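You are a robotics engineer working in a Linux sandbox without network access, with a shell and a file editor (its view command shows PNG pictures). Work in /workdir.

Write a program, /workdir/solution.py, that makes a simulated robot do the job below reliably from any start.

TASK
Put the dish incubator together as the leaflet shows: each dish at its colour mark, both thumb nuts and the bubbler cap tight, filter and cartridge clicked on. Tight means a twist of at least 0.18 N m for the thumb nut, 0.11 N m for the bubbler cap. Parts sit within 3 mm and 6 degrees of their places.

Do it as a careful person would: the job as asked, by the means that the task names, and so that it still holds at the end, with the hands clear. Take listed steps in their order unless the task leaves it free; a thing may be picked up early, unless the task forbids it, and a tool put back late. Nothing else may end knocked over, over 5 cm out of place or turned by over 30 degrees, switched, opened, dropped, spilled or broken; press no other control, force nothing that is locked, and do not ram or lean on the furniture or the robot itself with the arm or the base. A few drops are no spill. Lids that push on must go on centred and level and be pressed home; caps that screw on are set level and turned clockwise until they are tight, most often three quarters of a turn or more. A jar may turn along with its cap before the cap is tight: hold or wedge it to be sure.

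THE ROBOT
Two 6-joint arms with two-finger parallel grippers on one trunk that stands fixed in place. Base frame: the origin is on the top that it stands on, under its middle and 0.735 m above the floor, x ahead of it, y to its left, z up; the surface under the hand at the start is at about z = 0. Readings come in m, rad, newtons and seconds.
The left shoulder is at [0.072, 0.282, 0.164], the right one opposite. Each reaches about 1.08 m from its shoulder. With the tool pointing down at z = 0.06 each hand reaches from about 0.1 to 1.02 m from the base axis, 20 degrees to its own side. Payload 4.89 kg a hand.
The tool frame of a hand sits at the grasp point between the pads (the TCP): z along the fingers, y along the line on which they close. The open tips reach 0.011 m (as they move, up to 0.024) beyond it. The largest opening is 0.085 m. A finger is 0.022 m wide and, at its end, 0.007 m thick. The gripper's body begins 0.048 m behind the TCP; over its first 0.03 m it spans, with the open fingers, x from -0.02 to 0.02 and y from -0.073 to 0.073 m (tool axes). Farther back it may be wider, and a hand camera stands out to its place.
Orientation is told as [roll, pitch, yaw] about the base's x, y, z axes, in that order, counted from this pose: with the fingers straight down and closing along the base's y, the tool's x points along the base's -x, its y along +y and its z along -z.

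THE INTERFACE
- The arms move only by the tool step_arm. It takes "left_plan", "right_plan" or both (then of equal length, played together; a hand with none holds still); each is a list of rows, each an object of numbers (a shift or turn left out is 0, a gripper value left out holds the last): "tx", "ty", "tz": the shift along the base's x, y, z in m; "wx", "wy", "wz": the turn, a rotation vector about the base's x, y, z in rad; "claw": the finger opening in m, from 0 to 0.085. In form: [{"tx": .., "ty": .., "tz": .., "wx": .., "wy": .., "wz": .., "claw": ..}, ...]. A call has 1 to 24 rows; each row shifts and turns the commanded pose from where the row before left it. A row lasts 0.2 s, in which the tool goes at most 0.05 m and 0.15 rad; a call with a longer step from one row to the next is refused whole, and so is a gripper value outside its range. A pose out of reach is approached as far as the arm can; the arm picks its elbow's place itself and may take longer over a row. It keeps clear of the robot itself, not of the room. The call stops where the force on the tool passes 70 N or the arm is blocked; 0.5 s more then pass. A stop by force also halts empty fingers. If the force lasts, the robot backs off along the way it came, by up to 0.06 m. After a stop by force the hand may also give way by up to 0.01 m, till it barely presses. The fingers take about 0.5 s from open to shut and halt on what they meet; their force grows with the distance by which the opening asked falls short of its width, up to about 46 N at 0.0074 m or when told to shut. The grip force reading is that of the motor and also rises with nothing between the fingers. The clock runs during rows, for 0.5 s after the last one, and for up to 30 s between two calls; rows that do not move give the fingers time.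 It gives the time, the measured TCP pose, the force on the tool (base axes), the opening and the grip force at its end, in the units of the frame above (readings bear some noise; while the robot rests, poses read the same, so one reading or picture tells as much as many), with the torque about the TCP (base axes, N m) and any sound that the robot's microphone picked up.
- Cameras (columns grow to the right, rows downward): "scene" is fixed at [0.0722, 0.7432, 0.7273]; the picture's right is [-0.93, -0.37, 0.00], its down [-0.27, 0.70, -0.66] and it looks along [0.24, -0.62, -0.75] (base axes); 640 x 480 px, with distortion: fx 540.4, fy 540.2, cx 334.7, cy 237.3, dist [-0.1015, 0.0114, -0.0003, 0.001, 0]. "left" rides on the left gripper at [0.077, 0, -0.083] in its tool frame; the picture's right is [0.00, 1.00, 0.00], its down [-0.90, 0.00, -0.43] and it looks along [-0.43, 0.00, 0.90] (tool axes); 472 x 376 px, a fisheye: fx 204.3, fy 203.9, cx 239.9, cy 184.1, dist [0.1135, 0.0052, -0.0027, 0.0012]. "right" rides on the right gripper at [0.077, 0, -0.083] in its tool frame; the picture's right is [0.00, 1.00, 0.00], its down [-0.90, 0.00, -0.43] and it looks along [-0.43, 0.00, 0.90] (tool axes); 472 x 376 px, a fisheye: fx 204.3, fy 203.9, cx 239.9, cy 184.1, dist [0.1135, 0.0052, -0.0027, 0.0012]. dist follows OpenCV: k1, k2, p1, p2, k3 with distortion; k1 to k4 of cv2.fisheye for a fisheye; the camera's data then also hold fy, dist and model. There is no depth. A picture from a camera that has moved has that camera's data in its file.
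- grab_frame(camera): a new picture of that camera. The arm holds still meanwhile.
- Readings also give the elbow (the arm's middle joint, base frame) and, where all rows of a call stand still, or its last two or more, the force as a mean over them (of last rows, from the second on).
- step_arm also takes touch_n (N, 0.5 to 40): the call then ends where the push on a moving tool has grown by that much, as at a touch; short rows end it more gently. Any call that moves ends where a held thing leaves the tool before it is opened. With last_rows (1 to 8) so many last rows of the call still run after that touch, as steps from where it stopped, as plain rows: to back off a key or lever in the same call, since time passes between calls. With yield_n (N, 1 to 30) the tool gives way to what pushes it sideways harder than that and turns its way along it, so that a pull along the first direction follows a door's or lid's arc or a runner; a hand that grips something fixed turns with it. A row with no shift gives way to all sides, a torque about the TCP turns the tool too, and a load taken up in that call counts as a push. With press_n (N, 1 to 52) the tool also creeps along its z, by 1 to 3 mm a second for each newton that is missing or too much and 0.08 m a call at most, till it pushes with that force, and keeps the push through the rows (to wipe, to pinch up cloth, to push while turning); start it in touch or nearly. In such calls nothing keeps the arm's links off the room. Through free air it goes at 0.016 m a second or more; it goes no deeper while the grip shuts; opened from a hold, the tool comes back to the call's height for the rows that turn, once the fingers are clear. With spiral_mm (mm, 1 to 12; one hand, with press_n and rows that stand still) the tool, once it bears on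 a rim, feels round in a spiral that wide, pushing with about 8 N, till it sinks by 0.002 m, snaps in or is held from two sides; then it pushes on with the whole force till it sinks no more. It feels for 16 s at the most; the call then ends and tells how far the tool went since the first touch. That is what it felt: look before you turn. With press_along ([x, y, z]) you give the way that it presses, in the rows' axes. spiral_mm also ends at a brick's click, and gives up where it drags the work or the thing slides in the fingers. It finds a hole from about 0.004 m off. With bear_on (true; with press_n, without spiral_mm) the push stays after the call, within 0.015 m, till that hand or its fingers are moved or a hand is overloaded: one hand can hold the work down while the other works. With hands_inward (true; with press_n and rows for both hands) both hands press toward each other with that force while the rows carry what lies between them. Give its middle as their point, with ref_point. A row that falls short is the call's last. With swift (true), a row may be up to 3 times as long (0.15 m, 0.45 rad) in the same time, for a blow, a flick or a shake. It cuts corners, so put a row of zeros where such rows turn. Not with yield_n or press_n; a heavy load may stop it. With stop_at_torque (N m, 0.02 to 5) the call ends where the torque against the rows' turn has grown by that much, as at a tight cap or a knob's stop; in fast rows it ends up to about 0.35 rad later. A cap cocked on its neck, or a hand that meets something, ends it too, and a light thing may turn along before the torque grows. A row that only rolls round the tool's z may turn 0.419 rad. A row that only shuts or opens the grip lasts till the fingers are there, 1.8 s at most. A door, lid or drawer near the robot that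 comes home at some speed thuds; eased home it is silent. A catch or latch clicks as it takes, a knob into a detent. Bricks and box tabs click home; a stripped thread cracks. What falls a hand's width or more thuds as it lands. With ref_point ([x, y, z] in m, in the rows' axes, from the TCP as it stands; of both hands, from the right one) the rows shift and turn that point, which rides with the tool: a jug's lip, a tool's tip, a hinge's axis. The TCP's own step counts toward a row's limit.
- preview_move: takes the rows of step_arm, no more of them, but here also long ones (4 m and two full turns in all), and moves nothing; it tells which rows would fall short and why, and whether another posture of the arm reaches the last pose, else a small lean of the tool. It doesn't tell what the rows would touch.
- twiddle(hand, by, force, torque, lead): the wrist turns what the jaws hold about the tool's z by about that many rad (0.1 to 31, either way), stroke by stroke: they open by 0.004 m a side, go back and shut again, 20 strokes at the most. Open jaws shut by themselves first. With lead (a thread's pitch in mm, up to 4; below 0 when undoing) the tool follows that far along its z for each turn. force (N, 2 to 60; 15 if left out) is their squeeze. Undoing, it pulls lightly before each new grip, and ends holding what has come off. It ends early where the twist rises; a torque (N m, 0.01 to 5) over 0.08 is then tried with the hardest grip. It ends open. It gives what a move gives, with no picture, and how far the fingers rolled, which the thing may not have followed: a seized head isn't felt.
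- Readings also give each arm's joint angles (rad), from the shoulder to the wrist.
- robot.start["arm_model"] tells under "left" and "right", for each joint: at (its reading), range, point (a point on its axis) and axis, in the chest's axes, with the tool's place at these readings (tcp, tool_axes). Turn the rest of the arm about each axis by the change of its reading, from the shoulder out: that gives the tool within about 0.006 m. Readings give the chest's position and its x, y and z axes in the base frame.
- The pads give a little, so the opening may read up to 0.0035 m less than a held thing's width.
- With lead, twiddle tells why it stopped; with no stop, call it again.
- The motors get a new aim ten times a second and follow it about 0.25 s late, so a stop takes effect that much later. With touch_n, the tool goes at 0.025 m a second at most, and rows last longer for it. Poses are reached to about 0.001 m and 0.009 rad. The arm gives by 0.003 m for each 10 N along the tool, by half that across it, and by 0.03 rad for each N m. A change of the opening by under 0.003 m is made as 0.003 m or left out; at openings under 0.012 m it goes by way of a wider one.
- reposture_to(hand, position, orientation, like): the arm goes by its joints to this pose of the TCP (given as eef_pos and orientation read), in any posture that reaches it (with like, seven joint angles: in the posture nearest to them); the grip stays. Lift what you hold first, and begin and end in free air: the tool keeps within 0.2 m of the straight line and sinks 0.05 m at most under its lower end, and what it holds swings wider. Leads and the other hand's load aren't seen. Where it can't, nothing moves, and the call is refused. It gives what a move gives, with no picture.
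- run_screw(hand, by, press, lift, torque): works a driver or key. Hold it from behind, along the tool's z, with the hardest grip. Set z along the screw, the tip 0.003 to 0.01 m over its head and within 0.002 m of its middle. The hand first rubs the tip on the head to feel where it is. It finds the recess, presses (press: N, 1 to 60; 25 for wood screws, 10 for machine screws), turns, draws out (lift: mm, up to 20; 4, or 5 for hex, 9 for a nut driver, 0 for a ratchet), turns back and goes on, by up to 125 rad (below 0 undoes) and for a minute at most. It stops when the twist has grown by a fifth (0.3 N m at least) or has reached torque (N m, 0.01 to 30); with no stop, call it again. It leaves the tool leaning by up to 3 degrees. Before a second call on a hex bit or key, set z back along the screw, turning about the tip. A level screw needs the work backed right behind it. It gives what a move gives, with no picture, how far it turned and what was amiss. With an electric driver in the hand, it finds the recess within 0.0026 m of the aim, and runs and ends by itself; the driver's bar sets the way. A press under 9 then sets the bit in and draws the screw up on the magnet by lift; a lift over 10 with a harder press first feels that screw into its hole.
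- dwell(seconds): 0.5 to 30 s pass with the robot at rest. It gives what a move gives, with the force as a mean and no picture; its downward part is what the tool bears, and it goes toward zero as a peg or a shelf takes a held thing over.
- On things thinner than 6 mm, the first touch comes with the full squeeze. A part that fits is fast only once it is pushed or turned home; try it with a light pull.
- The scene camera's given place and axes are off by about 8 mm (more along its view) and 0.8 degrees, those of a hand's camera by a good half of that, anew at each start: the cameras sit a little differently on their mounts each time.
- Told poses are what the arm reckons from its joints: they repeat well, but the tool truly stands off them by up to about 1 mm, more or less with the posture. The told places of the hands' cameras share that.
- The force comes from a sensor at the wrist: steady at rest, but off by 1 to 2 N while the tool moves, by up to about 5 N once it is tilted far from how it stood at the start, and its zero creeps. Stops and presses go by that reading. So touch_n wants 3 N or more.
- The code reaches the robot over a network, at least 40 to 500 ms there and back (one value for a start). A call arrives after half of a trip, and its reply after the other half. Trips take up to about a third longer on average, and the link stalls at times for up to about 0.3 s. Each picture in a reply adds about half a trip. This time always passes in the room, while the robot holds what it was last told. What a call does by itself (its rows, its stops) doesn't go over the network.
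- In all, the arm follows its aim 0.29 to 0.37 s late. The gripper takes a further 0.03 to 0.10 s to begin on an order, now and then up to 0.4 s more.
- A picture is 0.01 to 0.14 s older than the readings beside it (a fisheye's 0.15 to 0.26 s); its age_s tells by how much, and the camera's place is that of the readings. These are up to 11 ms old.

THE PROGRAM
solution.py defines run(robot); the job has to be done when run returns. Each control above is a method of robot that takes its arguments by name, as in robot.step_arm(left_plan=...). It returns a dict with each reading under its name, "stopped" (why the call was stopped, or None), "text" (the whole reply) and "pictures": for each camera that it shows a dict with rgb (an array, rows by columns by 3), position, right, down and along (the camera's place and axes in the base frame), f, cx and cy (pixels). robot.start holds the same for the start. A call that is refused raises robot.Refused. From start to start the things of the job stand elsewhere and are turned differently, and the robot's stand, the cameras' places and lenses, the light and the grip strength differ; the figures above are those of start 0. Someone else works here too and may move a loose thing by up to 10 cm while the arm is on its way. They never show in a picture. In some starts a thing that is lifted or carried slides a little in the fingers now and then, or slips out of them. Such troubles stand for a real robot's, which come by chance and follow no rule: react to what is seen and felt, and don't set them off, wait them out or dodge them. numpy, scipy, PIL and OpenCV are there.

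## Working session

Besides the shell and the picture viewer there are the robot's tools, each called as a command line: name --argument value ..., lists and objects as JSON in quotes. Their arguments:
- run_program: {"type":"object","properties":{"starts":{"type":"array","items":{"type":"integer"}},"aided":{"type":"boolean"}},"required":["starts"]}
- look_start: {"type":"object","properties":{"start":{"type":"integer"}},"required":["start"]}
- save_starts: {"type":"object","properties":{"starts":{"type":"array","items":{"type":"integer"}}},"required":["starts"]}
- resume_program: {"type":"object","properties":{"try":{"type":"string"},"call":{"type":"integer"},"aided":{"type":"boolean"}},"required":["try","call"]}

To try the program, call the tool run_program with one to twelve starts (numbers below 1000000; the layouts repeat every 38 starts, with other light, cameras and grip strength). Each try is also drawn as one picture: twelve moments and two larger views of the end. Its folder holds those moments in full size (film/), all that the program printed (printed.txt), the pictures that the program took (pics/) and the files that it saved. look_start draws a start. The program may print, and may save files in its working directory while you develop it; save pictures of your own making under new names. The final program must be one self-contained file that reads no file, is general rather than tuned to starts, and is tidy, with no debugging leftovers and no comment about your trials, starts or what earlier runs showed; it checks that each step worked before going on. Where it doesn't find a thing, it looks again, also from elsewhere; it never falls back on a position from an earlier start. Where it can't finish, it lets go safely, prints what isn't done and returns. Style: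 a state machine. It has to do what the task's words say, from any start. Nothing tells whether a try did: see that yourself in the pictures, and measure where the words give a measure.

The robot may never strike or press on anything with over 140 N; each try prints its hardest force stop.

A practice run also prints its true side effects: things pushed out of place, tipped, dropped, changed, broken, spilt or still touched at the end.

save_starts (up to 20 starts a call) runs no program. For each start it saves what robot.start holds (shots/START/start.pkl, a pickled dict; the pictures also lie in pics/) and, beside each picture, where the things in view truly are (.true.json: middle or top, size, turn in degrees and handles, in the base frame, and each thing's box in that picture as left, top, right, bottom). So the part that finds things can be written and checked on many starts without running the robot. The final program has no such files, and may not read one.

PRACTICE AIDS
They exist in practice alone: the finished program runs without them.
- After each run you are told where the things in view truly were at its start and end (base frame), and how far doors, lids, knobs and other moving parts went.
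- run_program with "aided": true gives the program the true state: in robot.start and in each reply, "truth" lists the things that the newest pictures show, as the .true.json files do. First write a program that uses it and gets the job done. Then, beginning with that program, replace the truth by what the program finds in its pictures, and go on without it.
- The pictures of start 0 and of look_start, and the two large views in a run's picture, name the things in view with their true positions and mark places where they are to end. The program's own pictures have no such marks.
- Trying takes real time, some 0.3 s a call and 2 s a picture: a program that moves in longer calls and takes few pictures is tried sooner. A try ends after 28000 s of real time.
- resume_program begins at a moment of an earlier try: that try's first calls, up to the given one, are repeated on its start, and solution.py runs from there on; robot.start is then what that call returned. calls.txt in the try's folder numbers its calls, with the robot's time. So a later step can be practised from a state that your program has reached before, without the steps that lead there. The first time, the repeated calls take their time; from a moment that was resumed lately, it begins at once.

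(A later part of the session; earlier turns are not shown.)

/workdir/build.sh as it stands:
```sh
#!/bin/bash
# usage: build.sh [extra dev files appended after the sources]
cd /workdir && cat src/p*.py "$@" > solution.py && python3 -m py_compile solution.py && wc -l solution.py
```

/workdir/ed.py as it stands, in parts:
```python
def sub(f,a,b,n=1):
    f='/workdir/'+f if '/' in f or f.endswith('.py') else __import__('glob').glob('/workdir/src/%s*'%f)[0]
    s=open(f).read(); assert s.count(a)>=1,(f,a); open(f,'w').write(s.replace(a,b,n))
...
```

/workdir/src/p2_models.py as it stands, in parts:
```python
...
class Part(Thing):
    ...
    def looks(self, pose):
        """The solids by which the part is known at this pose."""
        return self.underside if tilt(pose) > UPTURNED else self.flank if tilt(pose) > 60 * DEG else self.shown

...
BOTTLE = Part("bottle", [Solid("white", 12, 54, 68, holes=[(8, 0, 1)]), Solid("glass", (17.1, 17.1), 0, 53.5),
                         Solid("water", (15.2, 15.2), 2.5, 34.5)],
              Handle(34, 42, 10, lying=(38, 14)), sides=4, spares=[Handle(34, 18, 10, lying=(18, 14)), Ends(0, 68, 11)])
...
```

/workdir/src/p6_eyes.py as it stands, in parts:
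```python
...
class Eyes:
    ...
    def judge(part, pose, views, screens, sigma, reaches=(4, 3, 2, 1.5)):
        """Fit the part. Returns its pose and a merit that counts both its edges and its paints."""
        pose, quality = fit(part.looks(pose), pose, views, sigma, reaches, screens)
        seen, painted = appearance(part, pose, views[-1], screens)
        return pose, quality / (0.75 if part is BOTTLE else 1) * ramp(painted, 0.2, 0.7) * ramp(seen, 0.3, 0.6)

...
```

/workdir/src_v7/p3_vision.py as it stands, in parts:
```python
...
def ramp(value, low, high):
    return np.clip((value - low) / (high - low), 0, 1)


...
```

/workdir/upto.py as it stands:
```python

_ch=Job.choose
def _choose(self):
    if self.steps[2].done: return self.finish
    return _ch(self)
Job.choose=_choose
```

```bash
cd /workdir && cat src/p7*.py | head -c 29800
```

```text
# ---------------------------------------------------------------- the job

MOST_TROUBLES = 12
MOST_SLIDE = 16 * MM
LOOK_TURNS = np.array([0, 40, -40, 80, -80, 120, -120]) * DEG
TAPS = np.vstack([radius * MM * circle(count) for radius, count in [(0, 1), (1.5, 6), (0.6, 2), (3, 7), (0.6, 3)]])
LOOKOUTS = list(itertools.product((60, 190, -70, -170), (0, -200, 200, -380, 380, -540, 540)))


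@dataclass(eq=False)
class Step:
    """One picture of the leaflet. Sizes are in mm, on the incubator.

    The part comes to rest loose above its final height, and is then screwed down (pitch, twist),
    clicked on, or left as it is. On its way to that rest it meets what guides it at the height
    entry, and rim is the lowest height at which it can stick. The carrier is the step that it rests
    on, and covered are the steps that cannot be put right after it.
    """

    part: Part
    place: tuple
    height: float = 0
    loose: float = 0
    entry: float = 0
    rim: float = 0
    yaw: float = 0
    carrier: "Step" = None
    covered: tuple = ()
    pitch: float = 0
    twist: float = 0
    item: Item = None
    turns: float = 0
    done: bool = False

    @property
    def guided(self):
        """Whether the part goes on a stud, a nipple or into a socket, which sets its place."""
        return self.entry > 5

    def sunk(self):
        """How far the part has been screwed down."""
        return min(self.turns * self.pitch, self.loose) * MM

    def nominal(self, world):
        return world.on_base(self.place, self.height * MM, self.yaw)

    def final(self, world):
        """Where the part belongs, given where the part under it has come to stand."""
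        goal = self.nominal(world)
        if self.carrier:
            goal = self.carrier.item.pose @ inverse(self.carrier.nominal(world)) @ goal
        return goal

    def rest(self, world):
        return shifted(self.final(world), self.loose * MM * Z)


def leaflet_steps(marks):
    plates = {place[1]: Step(PLATE, place, entry=4, rim=8, yaw=90 * DEG) for place in PLATE_PLACES}
    dishes = [Step(DISHES[colour], (np.sign(x) * WELL_OFFSET, y), WELL_FLOOR, entry=4, rim=4, carrier=plates[y])
              for colour, (x, y) in marks.items()]
    cover = Step(COVER, (0, 50), entry=18, rim=16, covered=(*plates.values(), *dishes))
    nuts = [Step(NUT, place, 38, loose=6, entry=10, rim=9, pitch=1, twist=0.3) for place in STUD_PLACES]
    bottle = Step(BOTTLE, SOCKET_PLACE, entry=18, rim=16)
    cap = Step(CAP, SOCKET_PLACE, 20, loose=9, entry=39, rim=4, carrier=bottle, pitch=3, twist=0.22)
    return [*cover.covered, cover, *nuts, bottle, cap,
            Step(FILTER, SOCKET_PLACE, 73, loose=1, entry=8, rim=8, carrier=cap),
            Step(CARTRIDGE, NIPPLE_PLACE, loose=5, entry=6, rim=6)]


class Job:
    """The state machine. Each state is a method that returns the next one."""

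    def __init__(self, robot):
        self.link = Link(robot)
        self.arms = [Arm(self.link, side) for side in ("left", "right")]
        self.world = World(self.arms)
        self.eyes = Eyes(self.world)
        self.arm, self.steps, self.step, self.grasp = self.arms[0], [], None, None
        self.holding, self.last_seen, self.in_doubt = False, {}, ()
        self.troubles = collections.Counter()

    def run(self):
        state = self.survey
        while state:
            try:
                state = state()
            except Trouble as trouble:
                print(f"{self.step.part.name if self.step else 'survey'}: {trouble}")
                self.troubles[self.step] += 1
                state = self.recover if self.troubles[self.step] < MOST_TROUBLES else self.give_up

    # ------------------------------------------------------------ moves shared by the states

    def park(self, arm):
        if length((arm.pose - arm.rest)[:3, 3]) < 10 * MM:
            return
        if self.world.base is None:
            above = shifted(arm.pose, max(0, 0.42 - arm.pose[2, 3]) * Z)
            way = line(arm.pose, above) + arm.sweep(above, arm.rest)
        else:
            way = next(filter(arm.reaches, self.world.all_routes(arm, arm.rest, arm.opening)), None)
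        if not way:
            raise Trouble(f"there is no free way back for the {arm.side} hand")
        arm.follow(way)

    def passable(self, arm, ways):
        """The first of these ways that the arm can follow, with the other one parked; None without one."""
        for way in ways:
            self.park(self.world.other(arm))
            if arm.reaches(way):
                return way
        return None

    def travel(self, arm, ways, opening=None):
        """Take this arm along one of these ways. Returns whether it could follow any."""
        way = self.passable(arm, ways)
        if not way:
            return False
        self.arm = arm
        if opening:
            arm.set_fingers(min(opening, arm.opening))
        arm.follow(way)
        if opening:
            arm.set_fingers(opening)
        return True

    def hover(self, arm, stance):
        ways = self.world.all_routes(arm, shifted(stance.tool, HOVER * Z), min(stance.opening, arm.opening))
        if not self.travel(arm, ways, stance.opening):
            raise Trouble(f"there is no free way for the {arm.side} hand")

    def carry_over(self, height):
        """Carry the held item to this height over the grasp's place."""
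        grasp = self.grasp
        ways = self.world.all_routes(grasp.arm, shifted(grasp.place.tool, height * Z), grasp.handle.width, grasp)
        if not self.travel(grasp.arm, ways):
            raise Trouble("there is no free way to carry it")

    def go_over(self, arm, point, yaws, heights, asides=(0,)):
        """Bring the arm's camera over a point. Returns whether that could be done."""
        return self.travel(arm, self.world.vantage(arm, point, yaws, heights, asides), WIDE_OPEN)

    def look_at(self, point, heights, side=0):
        """Look at a point from above with whichever arm can, from another side at each new try."""
        arms = sorted(self.arms, key=lambda arm: (arm is not self.arm) * 0.15 + length(arm.shoulder - point))
        for aside, arm in itertools.product((0, 0.07, 0.14), arms):
            yaws = arm.pan(rigid(point, DOWN)) + np.roll(LOOK_TURNS, -self.troubles[self.step] - side)
            if self.go_over(arm, point, yaws, heights, {aside, -aside}):
                return self.eyes.look(arm)
        return None

    def arms_in_turn(self):
        return [self.arm, self.world.other(self.arm)]

    def can_do(self, grasp):
        """Whether there is a way to the grasp's stances, and the arm can follow it."""
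        arm, world, pick, slack = grasp.arm, self.world, grasp.pick, SLACK * grasp.aside
        ways = [[arm.pose]] if self.holding else world.routes(arm, arm.pose, pick.tool, pick.opening, slack=slack)
        there = self.passable(arm, ways)
        grasp.in_reach = bool(there)
        onward = world.routes(arm, there[-1], grasp.place.tool, grasp.handle.width, grasp, slack) if there else ()
        return any(arm.reaches(there + way) for way in onward)

    def let_go(self):
        grasp = self.grasp
        grasp.item.pose = grasp.arm.pose @ grasp.hold
        grasp.item.seen_in(None)
        grasp.arm.ease_off()
        grasp.arm.set_fingers(grasp.place.opening)
        self.holding = False
        grasp.arm.rise()

    def stand_over(self, item):
        """Bring a hand, upright, over a seated item."""
        for arm in self.arms_in_turn():
            self.grasp = Grasp(arm, item, item.part.handle, item.part.handle.hold())
            self.grasp.pick = self.world.best_stance(self.grasp, item.pose)
            if self.grasp.pick:
                return self.hover(arm, self.grasp.pick)
        raise Trouble("neither hand can stand over it")

    def take_again(self):
        """Come down round the step's seated item. Returns the tool's pose there."""
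        if not np.allclose(self.arm.pose, shifted(self.grasp.pick.tool, HOVER * Z), atol=0.015):
            self.stand_over(self.step.item)
        grasp = self.grasp
        tool = grasp.item.part.likest(grasp.item.pose, grasp.pick.tool @ grasp.hold) @ inverse(grasp.hold)
        self.arm.move(shifted(tool, 0.75 * HOVER * Z))
        self.arm.lower(tool)
        return tool

    def leave(self, tool):
        """Open the fingers, and go back to where the hand stood over this pose."""
        arm = self.arm
        arm.ease_off()
        arm.set_fingers(self.grasp.pick.opening)
        arm.rise()
        arm.follow(arm.sweep(arm.pose, shifted(tool, HOVER * Z), elbow_room=0))

    def tries(self):
        """Try to get the held item in, at its place and round it.

        Yields how high it stands each time, and whether that height can be taken for the rim's.
        """
        step, arm, tool = self.step, self.grasp.arm, self.grasp.place.tool
        for offset in TAPS:
            arm.move(shifted(tool, offset + (arm.pose - tool)[2, 3] * Z))
            if not arm.feel(shifted(tool, offset - 5 * MM * Z)):
                raise Trouble("nothing bears it at its place")
            yield (arm.pose - tool)[2, 3], not step.guided
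            for options in [{}, {"spiral_mm": 3 if offset.any() else 5}] * step.guided:
                arm.press(9, 4, **options)
                yield (arm.pose - tool)[2, 3], not options
            arm.ease_off()
            arm.rise((step.rim + 3) * MM)

    def sits_right(self, step, view):
        """Whether the view shows the step's item in its place; if so, its pose is corrected."""
        item, before = step.item, step.item.pose
        if not view or not self.eyes.settle(item, view, on_the_flat(3 * MM, 5 * DEG)):
            return False
        shift, swing = item.part.apart(item.pose, shifted(step.rest(self.world), -step.sunk() * Z))
        right = shift < (4.5 if step.guided else 2.3) * MM and swing < (8 if step.guided else 4) * DEG
        item.pose = before if not right else midway(before, item.pose) if step.guided or step.done else item.pose
        return right

    def undo(self, step):
        """Count the step's item as loose again, and so what rests on it."""
        for each in self.steps:
            if each.item and step in (each, each.carrier):
                each.item.seated = False
                each.item, each.done = None, False

    def forget(self, item):
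        self.last_seen[item.part] = item.key
        self.world.items = [each for each in self.world.items if each is not item]

    # ------------------------------------------------------------ states

    def survey(self):
        """Find the incubator, learn the cameras' errors on it, and list the parts."""
        world, eyes = self.world, self.eyes
        for arm in self.arms:
            self.park(arm)
        views = [arm.picture(world.other(arm)) for arm in self.arms]
        world.base = world.bench = eyes.find_base(views)
        if world.base is None:
            raise Trouble("the incubator is not in sight")
        wide = []
        for arm in self.arms:
            facing = heading(world.base)
            if self.go_over(arm, world.on_base((60, -200 * arm.mirror))[:3, 3], facing + LOOK_TURNS / 2, (0.3, 0.36)):
                wide.append(arm.picture(world.other(arm)))
            near = [arm.picture(world.other(arm)) for side in np.array([-55, 20, 95]) * DEG * arm.mirror
                    if self.go_over(arm, carry(world.base, MAT.centre), facing + side + LOOK_TURNS / 3, (0.14, 0.18))]
            if len(near) < 2 or not eyes.calibrate(near):
                raise Trouble(f"the {arm.side} camera did not get a clear look at the incubator")
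        for view in views + wide:
            view.recalibrate()
        eyes.find_board(wide + views)
        eyes.find_leaflet(wide + views)
        eyes.search(wide)
        self.steps = leaflet_steps(eyes.marks)
        return self.choose

    def choose(self):
        """Take up the first step that is not done."""
        step = next((step for step in self.steps if not step.done), None)
        if step is None:
            return self.finish
        if step is not self.step:
            self.step, self.in_doubt = step, step.covered
        if step.item:
            return self.check
        return self.seek if step.part in self.world.missing() else self.inspect

    def seek(self):
        """Look round for the step's part, beginning where it was last seen."""
        part, world = self.step.part, self.world
        world.upset.add(part)
        points = [world.on_base(place)[:3, 3] for place in LOOKOUTS]
        if part in self.last_seen:
            points = sorted([self.last_seen[part], *points], key=lambda point: length(point - self.last_seen[part]))
        for point in points:
            if self.look_at(point, (0.22, 0.28, 0.34)) and part not in world.missing():
                break
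        if world.loose(part):
            return self.inspect
        self.troubles[self.step] += 3
        raise Trouble("it was not found")

    def inspect(self):
        """Look at the part from straight above."""
        item = self.world.loose(self.step.part)[0]
        self.last_seen[item.part], earlier = item.key, item.view
        view = self.look_at(carry(item.pose, item.part.middle), (0.14, 0.17, 0.2))
        items = self.world.loose(item.part)
        if not items:
            raise Trouble("it is no longer where it was seen")
        if view and item in items:
            self.eyes.refine(item, view, earlier)
        return self.plan

    def plan(self):
        """Choose an item and a grasp: straight to its place, or else to a spot from which that works."""
        items, goal = self.world.loose(self.step.part), self.step.rest(self.world)
        self.grasp = next(filter(self.can_do, self.world.ways(items, goal, self.arms_in_turn())), None)
        if self.grasp is None:
            self.forget(items[0])
            raise Trouble("neither hand can take it")
        return self.review if self.in_doubt and not self.grasp.aside else self.approach

    def review(self):
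        """Look whether the parts that this step builds on are still in their places."""
        steps, self.in_doubt = self.in_doubt, ()
        for side in (0, 3, 4):
            view = self.look_at(np.mean([step.item.key for step in steps], axis=0), (0.17, 0.2, 0.24), side)
            steps = [step for step in steps if not self.sits_right(step, view)]
            if not steps:
                return self.choose
        for step in steps:
            self.undo(step)
        raise Trouble(f"the {steps[0].part.name} has left its place")

    def approach(self):
        """Stand over the item, look again, and aim at where it is now."""
        grasp, world = self.grasp, self.world
        arm, part, expected = grasp.arm, grasp.item.part, grasp.pick.tool @ grasp.hold
        self.last_seen[part], earlier = grasp.item.key, grasp.item.view
        self.hover(arm, grasp.pick)
        view = self.eyes.look(arm)
        item = min(world.loose(part), key=lambda item: part.apart(item.pose, expected)[0], default=None)
        if item is None or part.apart(item.pose, expected)[0] > (70 if part is BOTTLE else 20) * MM:
            raise Trouble("it is no longer where it was seen")
        if not self.eyes.refine(item, view, earlier):
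            self.forget(item)
            raise Trouble("it cannot be made out from above")
        grasp.item, (shift, swing) = item, part.apart(item.pose, expected)
        stance = world.stance(grasp, part.likest(item.pose, expected), slack=1.5 * MM)
        if shift > 15 * MM or swing > 20 * DEG or not stance:
            raise Trouble("it lies otherwise than it seemed")
        grasp.pick = stance
        return self.grip

    def grip(self):
        """Come down round the item and close the fingers on it."""
        grasp = self.grasp
        arm, item = grasp.arm, grasp.item
        arm.move(shifted(grasp.pick.tool, 0.75 * HOVER * Z))
        arm.set_fingers(grasp.pick.opening)
        try:
            arm.lower(grasp.pick.tool)
        except Trouble:
            self.world.bumps.append(grasp.pick.tool)
            raise
        arm.set_fingers(grasp.handle.shut)
        if not arm.holds(grasp.handle, 1.6 * MM):
            self.forget(item)
            raise Trouble("the fingers did not close on it")
        self.holding, self.link.sounds = True, ""
        return self.put_aside if grasp.aside else self.deliver

    def deliver(self):
        """Carry the item over its place, and look at the place from there."""
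        grasp, step, world = self.grasp, self.step, self.world
        arm, item = grasp.arm, grasp.item
        self.carry_over((step.entry + 25) * MM)
        item.pose = arm.pose @ grasp.hold
        view = self.eyes.look(arm, item)
        grasp.slid = 0 if step.guided else self.eyes.slide(item, view)
        if step.carrier:
            under, before = step.carrier.item, step.carrier.item.pose
            self.eyes.settle(under, view, on_the_flat(1 * MM, 1 * DEG), LEAST_MERIT)
            under.pose = midway(before, under.pose)
        tool = item.part.likest(step.rest(world), grasp.place.tool @ grasp.hold) @ inverse(grasp.hold)
        grasp.place.tool, moved = tool, length((tool - grasp.place.tool)[:2, 3])
        if moved > 15 * MM:
            raise Trouble("its place has moved")
        return self.seat

    def seat(self):
        """Lower the item by feel until it rests in its place, and let go.

        It may have slid in the fingers unseen, so a touch well under the highest one counts as well.
        """
        grasp, step = self.grasp, self.step
        highest = step.rim * MM + grasp.slid
        grasp.arm.move(shifted(grasp.place.tool, (step.entry + 20) * MM * Z))
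        for height, square in self.tries():
            highest = max(highest, height * square)
            if not grasp.arm.holds(grasp.handle):
                raise Trouble("it slipped out of the fingers")
            if height < min(highest - step.rim / 2 * MM, MOST_SLIDE):
                break
        else:
            raise Trouble("it does not go in")
        self.let_go()
        step.item, step.turns, grasp.item.seated = grasp.item, 0, True
        rest = step.rest(self.world)
        step.item.pose = shifted(rest, (step.item.pose - rest)[:3, 3] * (0.5, 0.5, 0))
        return self.check

    def put_aside(self):
        """Set the item down on the spot that its grasp names."""
        grasp = self.grasp
        self.carry_over(grasp.margin)
        grasp.arm.feel(shifted(grasp.place.tool, -6 * MM * Z))
        self.let_go()
        return self.choose

    def check(self):
        """Look from above whether the item has come to rest in its place."""
        step, item = self.step, self.step.item
        if step.loose or length(yaw_and_lean(self.arm.pose)[1]) > 20 * DEG:
            self.stand_over(item)
        for side in (0, 3, 4):
            view = self.look_at(item.key, (0.2, 0.24), side) if side else self.eyes.look(self.arm)
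            if self.sits_right(step, view):
                step.done = not step.loose
                return self.choose if step.done else self.screw if step.pitch else self.click
        if item.part is CAP and view and appearance(CAP, item.pose, view, self.eyes.screens(item))[1] > 0.4:
            return self.straighten
        self.undo(step)
        raise Trouble("it does not sit right")

    def straighten(self):
        """Right a cocked nut or cap: grip it from two sides in turn, and feel it down onto its thread."""
        step, tool = self.step, self.take_again()
        arm, key = self.arm, step.item.key
        quarter = -np.copysign(np.pi / 2, wrap(yaw_and_lean(tool)[0] - arm.pan(tool)))
        for angle in (0, quarter):
            arm.move(rigid(key, turn(angle * Z)) @ shifted(tool, -key))
            arm.set_fingers(step.part.handle.shut)
            arm.press(9, 4)
            arm.press(9, 4, spiral_mm=4)
            arm.ease_off()
            arm.set_fingers(self.grasp.pick.opening)
        self.leave(tool)
        step.item.pose, step.turns = shifted(step.item.pose, step.sunk() * Z), 0
        raise Trouble("it sat askew")

    def screw(self):
        """Turn a nut or the cap clockwise until it takes the twist."""
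        step, tool = self.step, self.take_again()
        arm, due, tight = self.arm, step.loose / step.pitch, False
        while not tight and step.turns < due + 3:
            arm.shift_to((step.item.pose @ inverse(self.grasp.hold))[:3, 3])
            reply = self.link.call("twiddle", hand=arm.side, by=3 * np.pi, torque=step.twist, lead=step.pitch)
            before, tight = step.sunk(), "torque asked" in str(reply["stopped"])
            step.turns += max(reply["fingers rolled"] / (2 * np.pi), 0.2)
            step.item.pose = shifted(step.item.pose, (before - step.sunk()) * Z)
        self.leave(tool)
        if not tight:
            self.undo(step)
            raise Trouble("it did not get tight")
        step.done = step.turns > due / 3
        return self.choose if step.done else self.straighten

    def click(self):
        """Push the filter or the cartridge down, harder and harder, until it is heard to snap on."""
        step, tool = self.step, self.take_again()
        self.arm.set_fingers(step.part.handle.shut)
        for force in (20, 32, 43, 52):
            self.arm.press(force, 10)
            if "snap" in self.link.sounds:
                break
        self.leave(tool)
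        if "snap" not in self.link.sounds:
            self.undo(step)
            raise Trouble("it did not click")
        step.item.pose = shifted(step.item.pose, -step.loose * MM * Z)
        step.done = True
        return self.choose

    def recover(self):
        """Get the hand empty and clear, so that the step can begin again."""
        arm, grasp = self.arm, self.grasp
        if not self.steps:
            return self.survey
        self.world.upset.add(self.step.part)
        carrier = self.step.carrier
        self.in_doubt = self.step.covered or ([carrier] if carrier and self.holding and not carrier.loose else ())
        if self.holding and not arm.holds(grasp.handle):
            self.holding = False
            grasp.item.pose = arm.pose @ grasp.hold
            self.forget(grasp.item)
        if self.holding and np.allclose(arm.pose, grasp.pick.tool, atol=(0.05, 0.05, 0.05, 3 * MM)):
            grasp.place = grasp.pick
            self.world.bumps.append(grasp.pick.tool)
            self.let_go()
        if self.holding:
            grasp.item.pose = grasp.pick.tool @ grasp.hold
            if not any(map(self.can_do, self.world.asides(grasp.item, [grasp], None))):
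                grasp.place = grasp.pick
            return self.put_aside
        if arm.opening < self.step.part.handle.width + 4 * MM:
            arm.set_fingers(self.step.part.handle.width + 10 * MM)
        if not self.world.is_free(arm, arm.pose, arm.opening):
            arm.rise()
        if arm.links(arm.pose)[2] < 0:
            self.park(arm)
        return self.choose

    def give_up(self):
        """Set down what the hand still holds, right where it is."""
        with contextlib.suppress(Trouble):
            if self.holding:
                self.arm.feel(shifted(self.arm.pose, -self.arm.pose[2, 3] * Z), step=3 * MM)
                self.let_go()
        return self.finish

    def finish(self):
        """Take the hands clear and tell what is left undone."""
        for arm in self.arms_in_turn():
            with contextlib.suppress(Trouble):
                self.park(arm)
        undone = [step.part.name for step in self.steps if not step.done] if self.steps else ["everything"]
        print("Not done: " + ", ".join(undone) if undone else "All done.")


def run(robot):
    Job(robot).run()
```

```bash
cd /workdir && cat ed.py && cat t72.py && cat log.py
```

```text
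def sub(f,a,b,n=1):
    f='/workdir/'+f if '/' in f or f.endswith('.py') else __import__('glob').glob('/workdir/src/%s*'%f)[0]
    s=open(f).read(); assert s.count(a)>=1,(f,a); open(f,'w').write(s.replace(a,b,n))
def between(f,a,b,new):
    f=__import__('glob').glob('/workdir/src/%s*'%f)[0] if not f.endswith('.py') else '/workdir/'+f
    s=open(f).read(); i=s.index(a); j=s.index(b,i) if b else len(s); open(f,'w').write(s[:i]+new+s[j:])
from rv import *
r='044_start185'; P=DISHES['blue']
tp=rigid((.443,.024-.007,.027),turn(-np.pi/2*X)); V=[state(r,n) for n in (23,24,25,27,28,32,37)]
for lid in [(18,7,14),(18.6,7,14),(18.6,8,14),(18.6,9,14),(19,8,14)]:
  for pk in [(15.6,.7,6),(16,1,5),(17,1,7)]:
    P.flank=[Solid('blue',*lid,holes=[(11,0,1)]),Solid('pink',*pk,sheen=.7)]
    for s in P.flank: P.skins[s]=s.skin(4*MM)
    o=[]
    for v,w,e in V:
        sc=e.screens(w.loose(P)[0] if w.loose(P) else None); p,m=e.judge(P,shifted(tp,-.5*MM*Z),[v],sc,on_the_flat(3*MM,5*DEG)); o.append('%.2f(%.2f)'%(m,appearance(P,p,v,sc)[1]))
    print(lid,pk,*o)


# ======== dev logging only
import pickle, time, re
np.set_printoptions(precision=1, suppress=True, linewidth=200)
NAMES={'dish plate':PLATE,'chamber cover':COVER,'thumb nut':NUT,'humidifier bottle':BOTTLE,'bubbler cap':CAP,'gas filter':FILTER,'carbon cartridge':CARTRIDGE,**{c+' culture dish':DISHES[c] for c in COLOURS}}
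_print=print; _log=open('log.txt','w')
def print(*a):
    _print(*a,file=_log,flush=True)
    if re.match(r'[a-z ]+: |Not|All|real|FINAL',str(a[0])) and not str(a[0]).startswith(' '): _print(*a)
class D: seen=[]; n=0; truth=None; job=None; calls=0; state=''; saved=0; t0=time.time()
MOST_TROUBLES=7
def save_state(j):
    w=j.world; its=w.items
    pickle.dump(dict(calls=D.calls,n=D.n,base=w.base,bench=w.bench,shift=w.leaflet_shift,marks=j.eyes.marks,arm=j.arm.side,
        cams=[(a.camera.error,a.camera.white) for a in j.arms],model=j.link.robot.start['arm_model'],
        items=[(i.part.name,i.pose,i.seated) for i in its],steps=[(its.index(s.item) if s.item else None,s.done,s.turns) for s in j.steps]),open('s%03d.pkl'%D.calls,'wb'))
def vs_truth(part,pose):
    best=None
    for t in D.truth or []:
        if NAMES.get(t['name']) is part:
            d=carry(pose,Z*t['size'][2]/2)-np.array(t['centre'])
            if best is None or length(d)<length(best[0]): best=(d,t)
    if best is None: return '-'
    d,t=best
    yaw=wrap(heading(pose)-t['yaw']*DEG,np.pi/2)/DEG if part.sides and t['tilt']<45 else 0
    return 'err%s tilt %d/%d yaw %.0f'%(d/MM,round(tilt(pose)/DEG),t['tilt'],yaw)
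def base_vs_truth(w):
    for t in D.truth or []:
        if 'base' in t['name']: return 'base%s'%((carry(w.base,(0,-.002,0))-t['centre'])[:2]/MM)
    return ''
_call=Link.call
def call(self,control,**a):
    r=_call(self,control,**a); D.calls+=1
    if control=='grab_frame':
        D.truth=r.get('truth'); D.seen=D.seen+(D.truth or [])
    elif control=='preview_move':
        if 'fall short' in r['text']:
            t=re.sub(r'\s+',' ',r['text']); t=t[t.find('fall short'):][:330]
            if t!=getattr(D,'pv',''): print('     preview',len([*a.values()][0]),t)
            D.pv=t
    else:
        extra=[re.sub('; the commanded pose.*','',l)[:150] for l in r['text'].split('\n') if not l.startswith(('left','right','chest','t:','truth','hardest','stops so','strokes','head pan'))]
        extra=[l for l in extra if 'changed by as much' not in l]
        if extra: print('     .',control,extra,'z %.1f'%(D.job.arm.pose[2,3]/MM))
    return r
Link.call=call
_fol=Arm.follow
def follow(self,way):
    try: return _fol(self,way)
    except Trouble:
        print('     follow miss',(self.pose-way[-1])[:3,3]/MM,'at',self.pose[:3,3]/MM,yaw_and_lean(self.pose)[0]/DEG,self.link.reading['text'][:900].replace('\n',' ; ')); raise
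Arm.follow=follow
_low=Arm.lower
def lower(self,goal):
    try: return _low(self,goal)
    except Trouble:
        print('     lower stop',(self.pose-goal)[:3,3]/MM,self.read('contact_force'),self.read('ft_torque')*100); raise
Arm.lower=lower
_pic=Arm.picture
def picture(self,other):
    v=_pic(self,other); j=D.job; w=j.world; v.n=D.n
    pic=dict(v.picture); pic['rgb']=cv2.imencode('.png',pic['rgb'])[1]
    parts=[*dict.fromkeys(KIT)]
    pickle.dump(dict(pic=pic,truth=D.truth,tool=v.tool,opening=self.opening,side=self.side,label=D.state,body=v.body,error=self.camera.error,white=self.camera.white,
        base=w.base,bench=w.bench,shift=w.leaflet_shift,marks=j.eyes.marks,items=[(i.part.name,i.pose,i.seated,i.distance,getattr(i.view,'n',None)) for i in w.items],
        part=j.step and j.step.part.name,hold=j.grasp and j.grasp.hold),open('v%03d.pkl'%D.n,'wb')); D.n+=1
    return v
Arm.picture=picture
def logged(name):
    f=getattr(Job,name)
    def g(self):
        D.job=self; D.state=name; t=time.process_time(); n=D.n
        if name=='choose' and D.calls!=D.saved: D.saved=D.calls; save_state(self)
        try: return f(self)
        finally:
            s,gr,x=self.step,self.grasp,''
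            if name=='survey': x='missing %s %s cam %s'%([p.name for p in self.world.missing()],self.eyes.marks,[(a.camera.error[:3]/MM) for a in self.arms])
            if name=='plan' and gr: x='%s lean %.0f/%.0f gap %.1f/%.1f aside %s'%(gr.arm.side,*(length(yaw_and_lean(p.tool)[1])/DEG for p in (gr.pick,gr.place)),gr.pick.gap/MM,gr.place.gap/MM,gr.aside)
            if name=='approach': x=vs_truth(s.part,gr.item.pose)
            if name=='grip': x='w %.1f'%(gr.arm.opening/MM)
            if name=='deliver': x='hold %s %s'%(vs_truth(s.part,gr.arm.pose@gr.hold),base_vs_truth(self.world))
            if name!='choose': print('%-8s %-11s c%d v%d t%.0f r%.0f cpu%.1f'%(name,s and s.part.name,D.calls,n,self.link.reading['t'],time.time()-D.t0,time.process_time()-t),x)
    setattr(Job,name,g)
for _n in 'survey choose seek inspect plan review approach grip deliver seat put_aside check straighten screw click recover give_up finish'.split(): logged(_n)
_st=Eyes.settle
def settle(self,item,view,sigma,*a):
    p=item.pose; q,m=self.judge(item.part,p,[view],self.screens(item),sigma); r=_st(self,item,view,sigma,*a)
    print('     settle %s m %.2f d%s a%.1f'%(item.part.name,m,(q-p)[:3,3]/MM,item.part.apart(q,p)[1]/DEG),vs_truth(item.part,q),base_vs_truth(self.world)); return r
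Eyes.settle=settle
_feel=Arm.feel
def feel(self,goal,force=4,step=1.2*MM):
    r=_feel(self,goal,force,step)
    if D.state=='seat' and force==4: print('     feel',r,(self.pose-D.job.grasp.place.tool)[:3,3]/MM,'F',self.read('contact_force'))
    return r
Arm.feel=feel
_run=run
def run(robot):
    t=time.time(); _run(robot); print('real %.0f s, calls %d, pictures %d'%(time.time()-t,D.calls,D.n))
def verdict():
    j=D.job; T={}
    if D.truth is None or not j.steps: return
    for t in D.seen+j.link.call('grab_frame',camera='scene')['truth']: T[t['name'],tuple(np.round(np.array(t['centre'])/.03))]=t
    T=list(T.values())
    b=[t for t in D.seen if 'base' in t['name']][-1:]
    if not b: return
    R=turn(Z*heading(j.world.base)); p=np.array(b[0]['centre'])+R@(0,.002,0); p[2]=.048; j.world.base=rigid(p,R); out=[]
    for s in j.steps:
        D.truth=T; r=vs_truth(s.part,s.nominal(j.world)); print('     final',s.part.name,r)
```

```bash
cd /workdir && python3 - <<'E'
from ed import *
sub('p6','''        return pose, quality / (0.75 if part is BOTTLE else 1) * ramp(painted, 0.2, 0.7) * ramp(seen, 0.3, 0.6)''',
'''        glassy = part is BOTTLE or (part.heart == "glass" and part.looks(pose) is part.flank)
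        return pose, quality / (0.75 if glassy else 1) * ramp(painted, 0.2, 0.7) * ramp(seen, 0.3, 0.6)''')
E
./build.sh log.py resume.py upto.py
```

```text
2293 solution.py
```

resume_program --try "043_start185" --call 94 --aided true

```text
start 185: the program ran to its end; ended at 288 s after 53 calls; force stops 0; side effects: none; picture: runs/045_start185/film.png
truly, at the start (base frame, m): dish plate middle [0.216, 0.216, 0.015], turned 86.0 degrees; dish plate middle [0.272, 0.346, 0.015], turned 12.0 degrees; blue culture dish middle [0.282, -0.251, 0.015], turned -84.0 degrees; red culture dish middle [0.34, -0.179, 0.015], turned -84.0 degrees; green culture dish middle [0.349, -0.265, 0.015], turned -128.0 degrees; yellow culture dish middle [0.276, -0.186, 0.015], turned -84.0 degrees; chamber cover middle [0.422, 0.253, 0.037], turned 94.0 degrees; humidifier bottle middle [0.275, -0.37, 0.042], turned 44.0 degrees; thumb nut middle [0.289, -0.317, 0.015], turned -84.0 degrees; thumb nut middle [0.334, -0.33, 0.015], turned -77.0 degrees; bubbler cap middle [0.435, -0.325, 0.025], turned -59.0 degrees; gas filter middle [0.415, -0.197, 0.024], turned -169.0 degrees; carbon cartridge middle [0.52, -0.181, 0.021], turned -84.0 degrees; incubator leaflet middle [0.629, 0.041, 0.133], turned -84.0 degrees; incubator kit board middle [0.361, 0.014, 0.023], turned -84.0 degrees; incubator base middle [0.29, 0.006, 0.055], turned -84.0 degrees
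truly, at the end (base frame, m): dish plate middle [0.279, 0.101, 0.055], turned 96.0 degrees; dish plate middle [0.288, 0.015, 0.055], turned -84.0 degrees; blue culture dish middle [0.305, 0.103, 0.064], turned 86.0 degrees; red culture dish middle [0.34, -0.179, 0.015], turned -84.0 degrees; green culture dish middle [0.349, -0.265, 0.015], turned -128.0 degrees; yellow culture dish middle [0.276, -0.186, 0.015], turned -84.0 degrees; chamber cover middle [0.422, 0.253, 0.037], turned 94.0 degrees; humidifier bottle middle [0.275, -0.37, 0.042], turned 44.0 degrees; thumb nut middle [0.289, -0.317, 0.015], turned -84.0 degrees; thumb nut middle [0.334, -0.33, 0.015], turned -77.0 degrees; bubbler cap middle [0.42, -0.335, 0.025], turned -149.0 degrees; gas filter middle [0.415, -0.197, 0.024], turned -169.0 degrees; carbon cartridge middle [0.517, -0.182, 0.021], turned -169.0 degrees
Not done: red dish, green dish, yellow dish, cover, thumb nut, thumb nut, bottle, bubbler cap, gas filter, cartridge
real 240 s, calls 147, pictures 27
```

```bash
cd /workdir && cut -c1-170 runs/045_start185/log.txt | tail -45; ./build.sh log.py
```

```text
seek     blue dish   c98 v20 t182 r11 cpu0.3 
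inspect  blue dish   c101 v21 t184 r16 cpu1.0 
plan     blue dish   c103 v22 t184 r52 cpu13.5 right lean 30/60 gap 7.1/3.4 aside True
approach blue dish   c107 v22 t205 r63 cpu1.1 err[ 0.4 -0.6  0. ] tilt 180/180 yaw 0
grip     blue dish   c110 v23 t212 r80 cpu0.0 w 36.0
put_aside blue dish   c116 v23 t230 r125 cpu0.1 
inspect  blue dish   c121 v23 t238 r141 cpu0.6 
plan     blue dish   c123 v24 t238 r144 cpu0.6 right lean 45/45 gap 6.0/4.5 aside False
approach blue dish   c127 v24 t245 r154 cpu0.7 err[ 0.7  0.4 -1.1] tilt 90/90 yaw 0
grip     blue dish   c130 v25 t252 r167 cpu0.0 w 36.4
     settle dish plate m 0.51 d[-0.5 -0.1 -0. ] a0.5 err[-0.  -0.1 -0.5] tilt 0/0 yaw -1 base[-1.6  0.8]
deliver  blue dish   c135 v25 t261 r194 cpu0.3 hold err[ 0.4 -0.4  0.4] tilt 0/3 yaw 0 base[-1.6  0.8]
     feel True [-0.2  0.1  1. ] F [0.7 0.7 2.1]
seat     blue dish   c140 v26 t272 r219 cpu0.0 
     settle blue dish m 0.76 d[-0.1  0.2 -0. ] a0.0 err[0.8 0.4 0. ] tilt 0/0 yaw 0 base[-0.9  0.6]
check    blue dish   c145 v26 t282 r234 cpu0.4 
Not done: red dish, green dish, yellow dish, cover, thumb nut, thumb nut, bottle, bubbler cap, gas filter, cartridge
finish   blue dish   c147 v27 t288 r242 cpu0.1 
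real 240 s, calls 147, pictures 27
2269 solution.py
```

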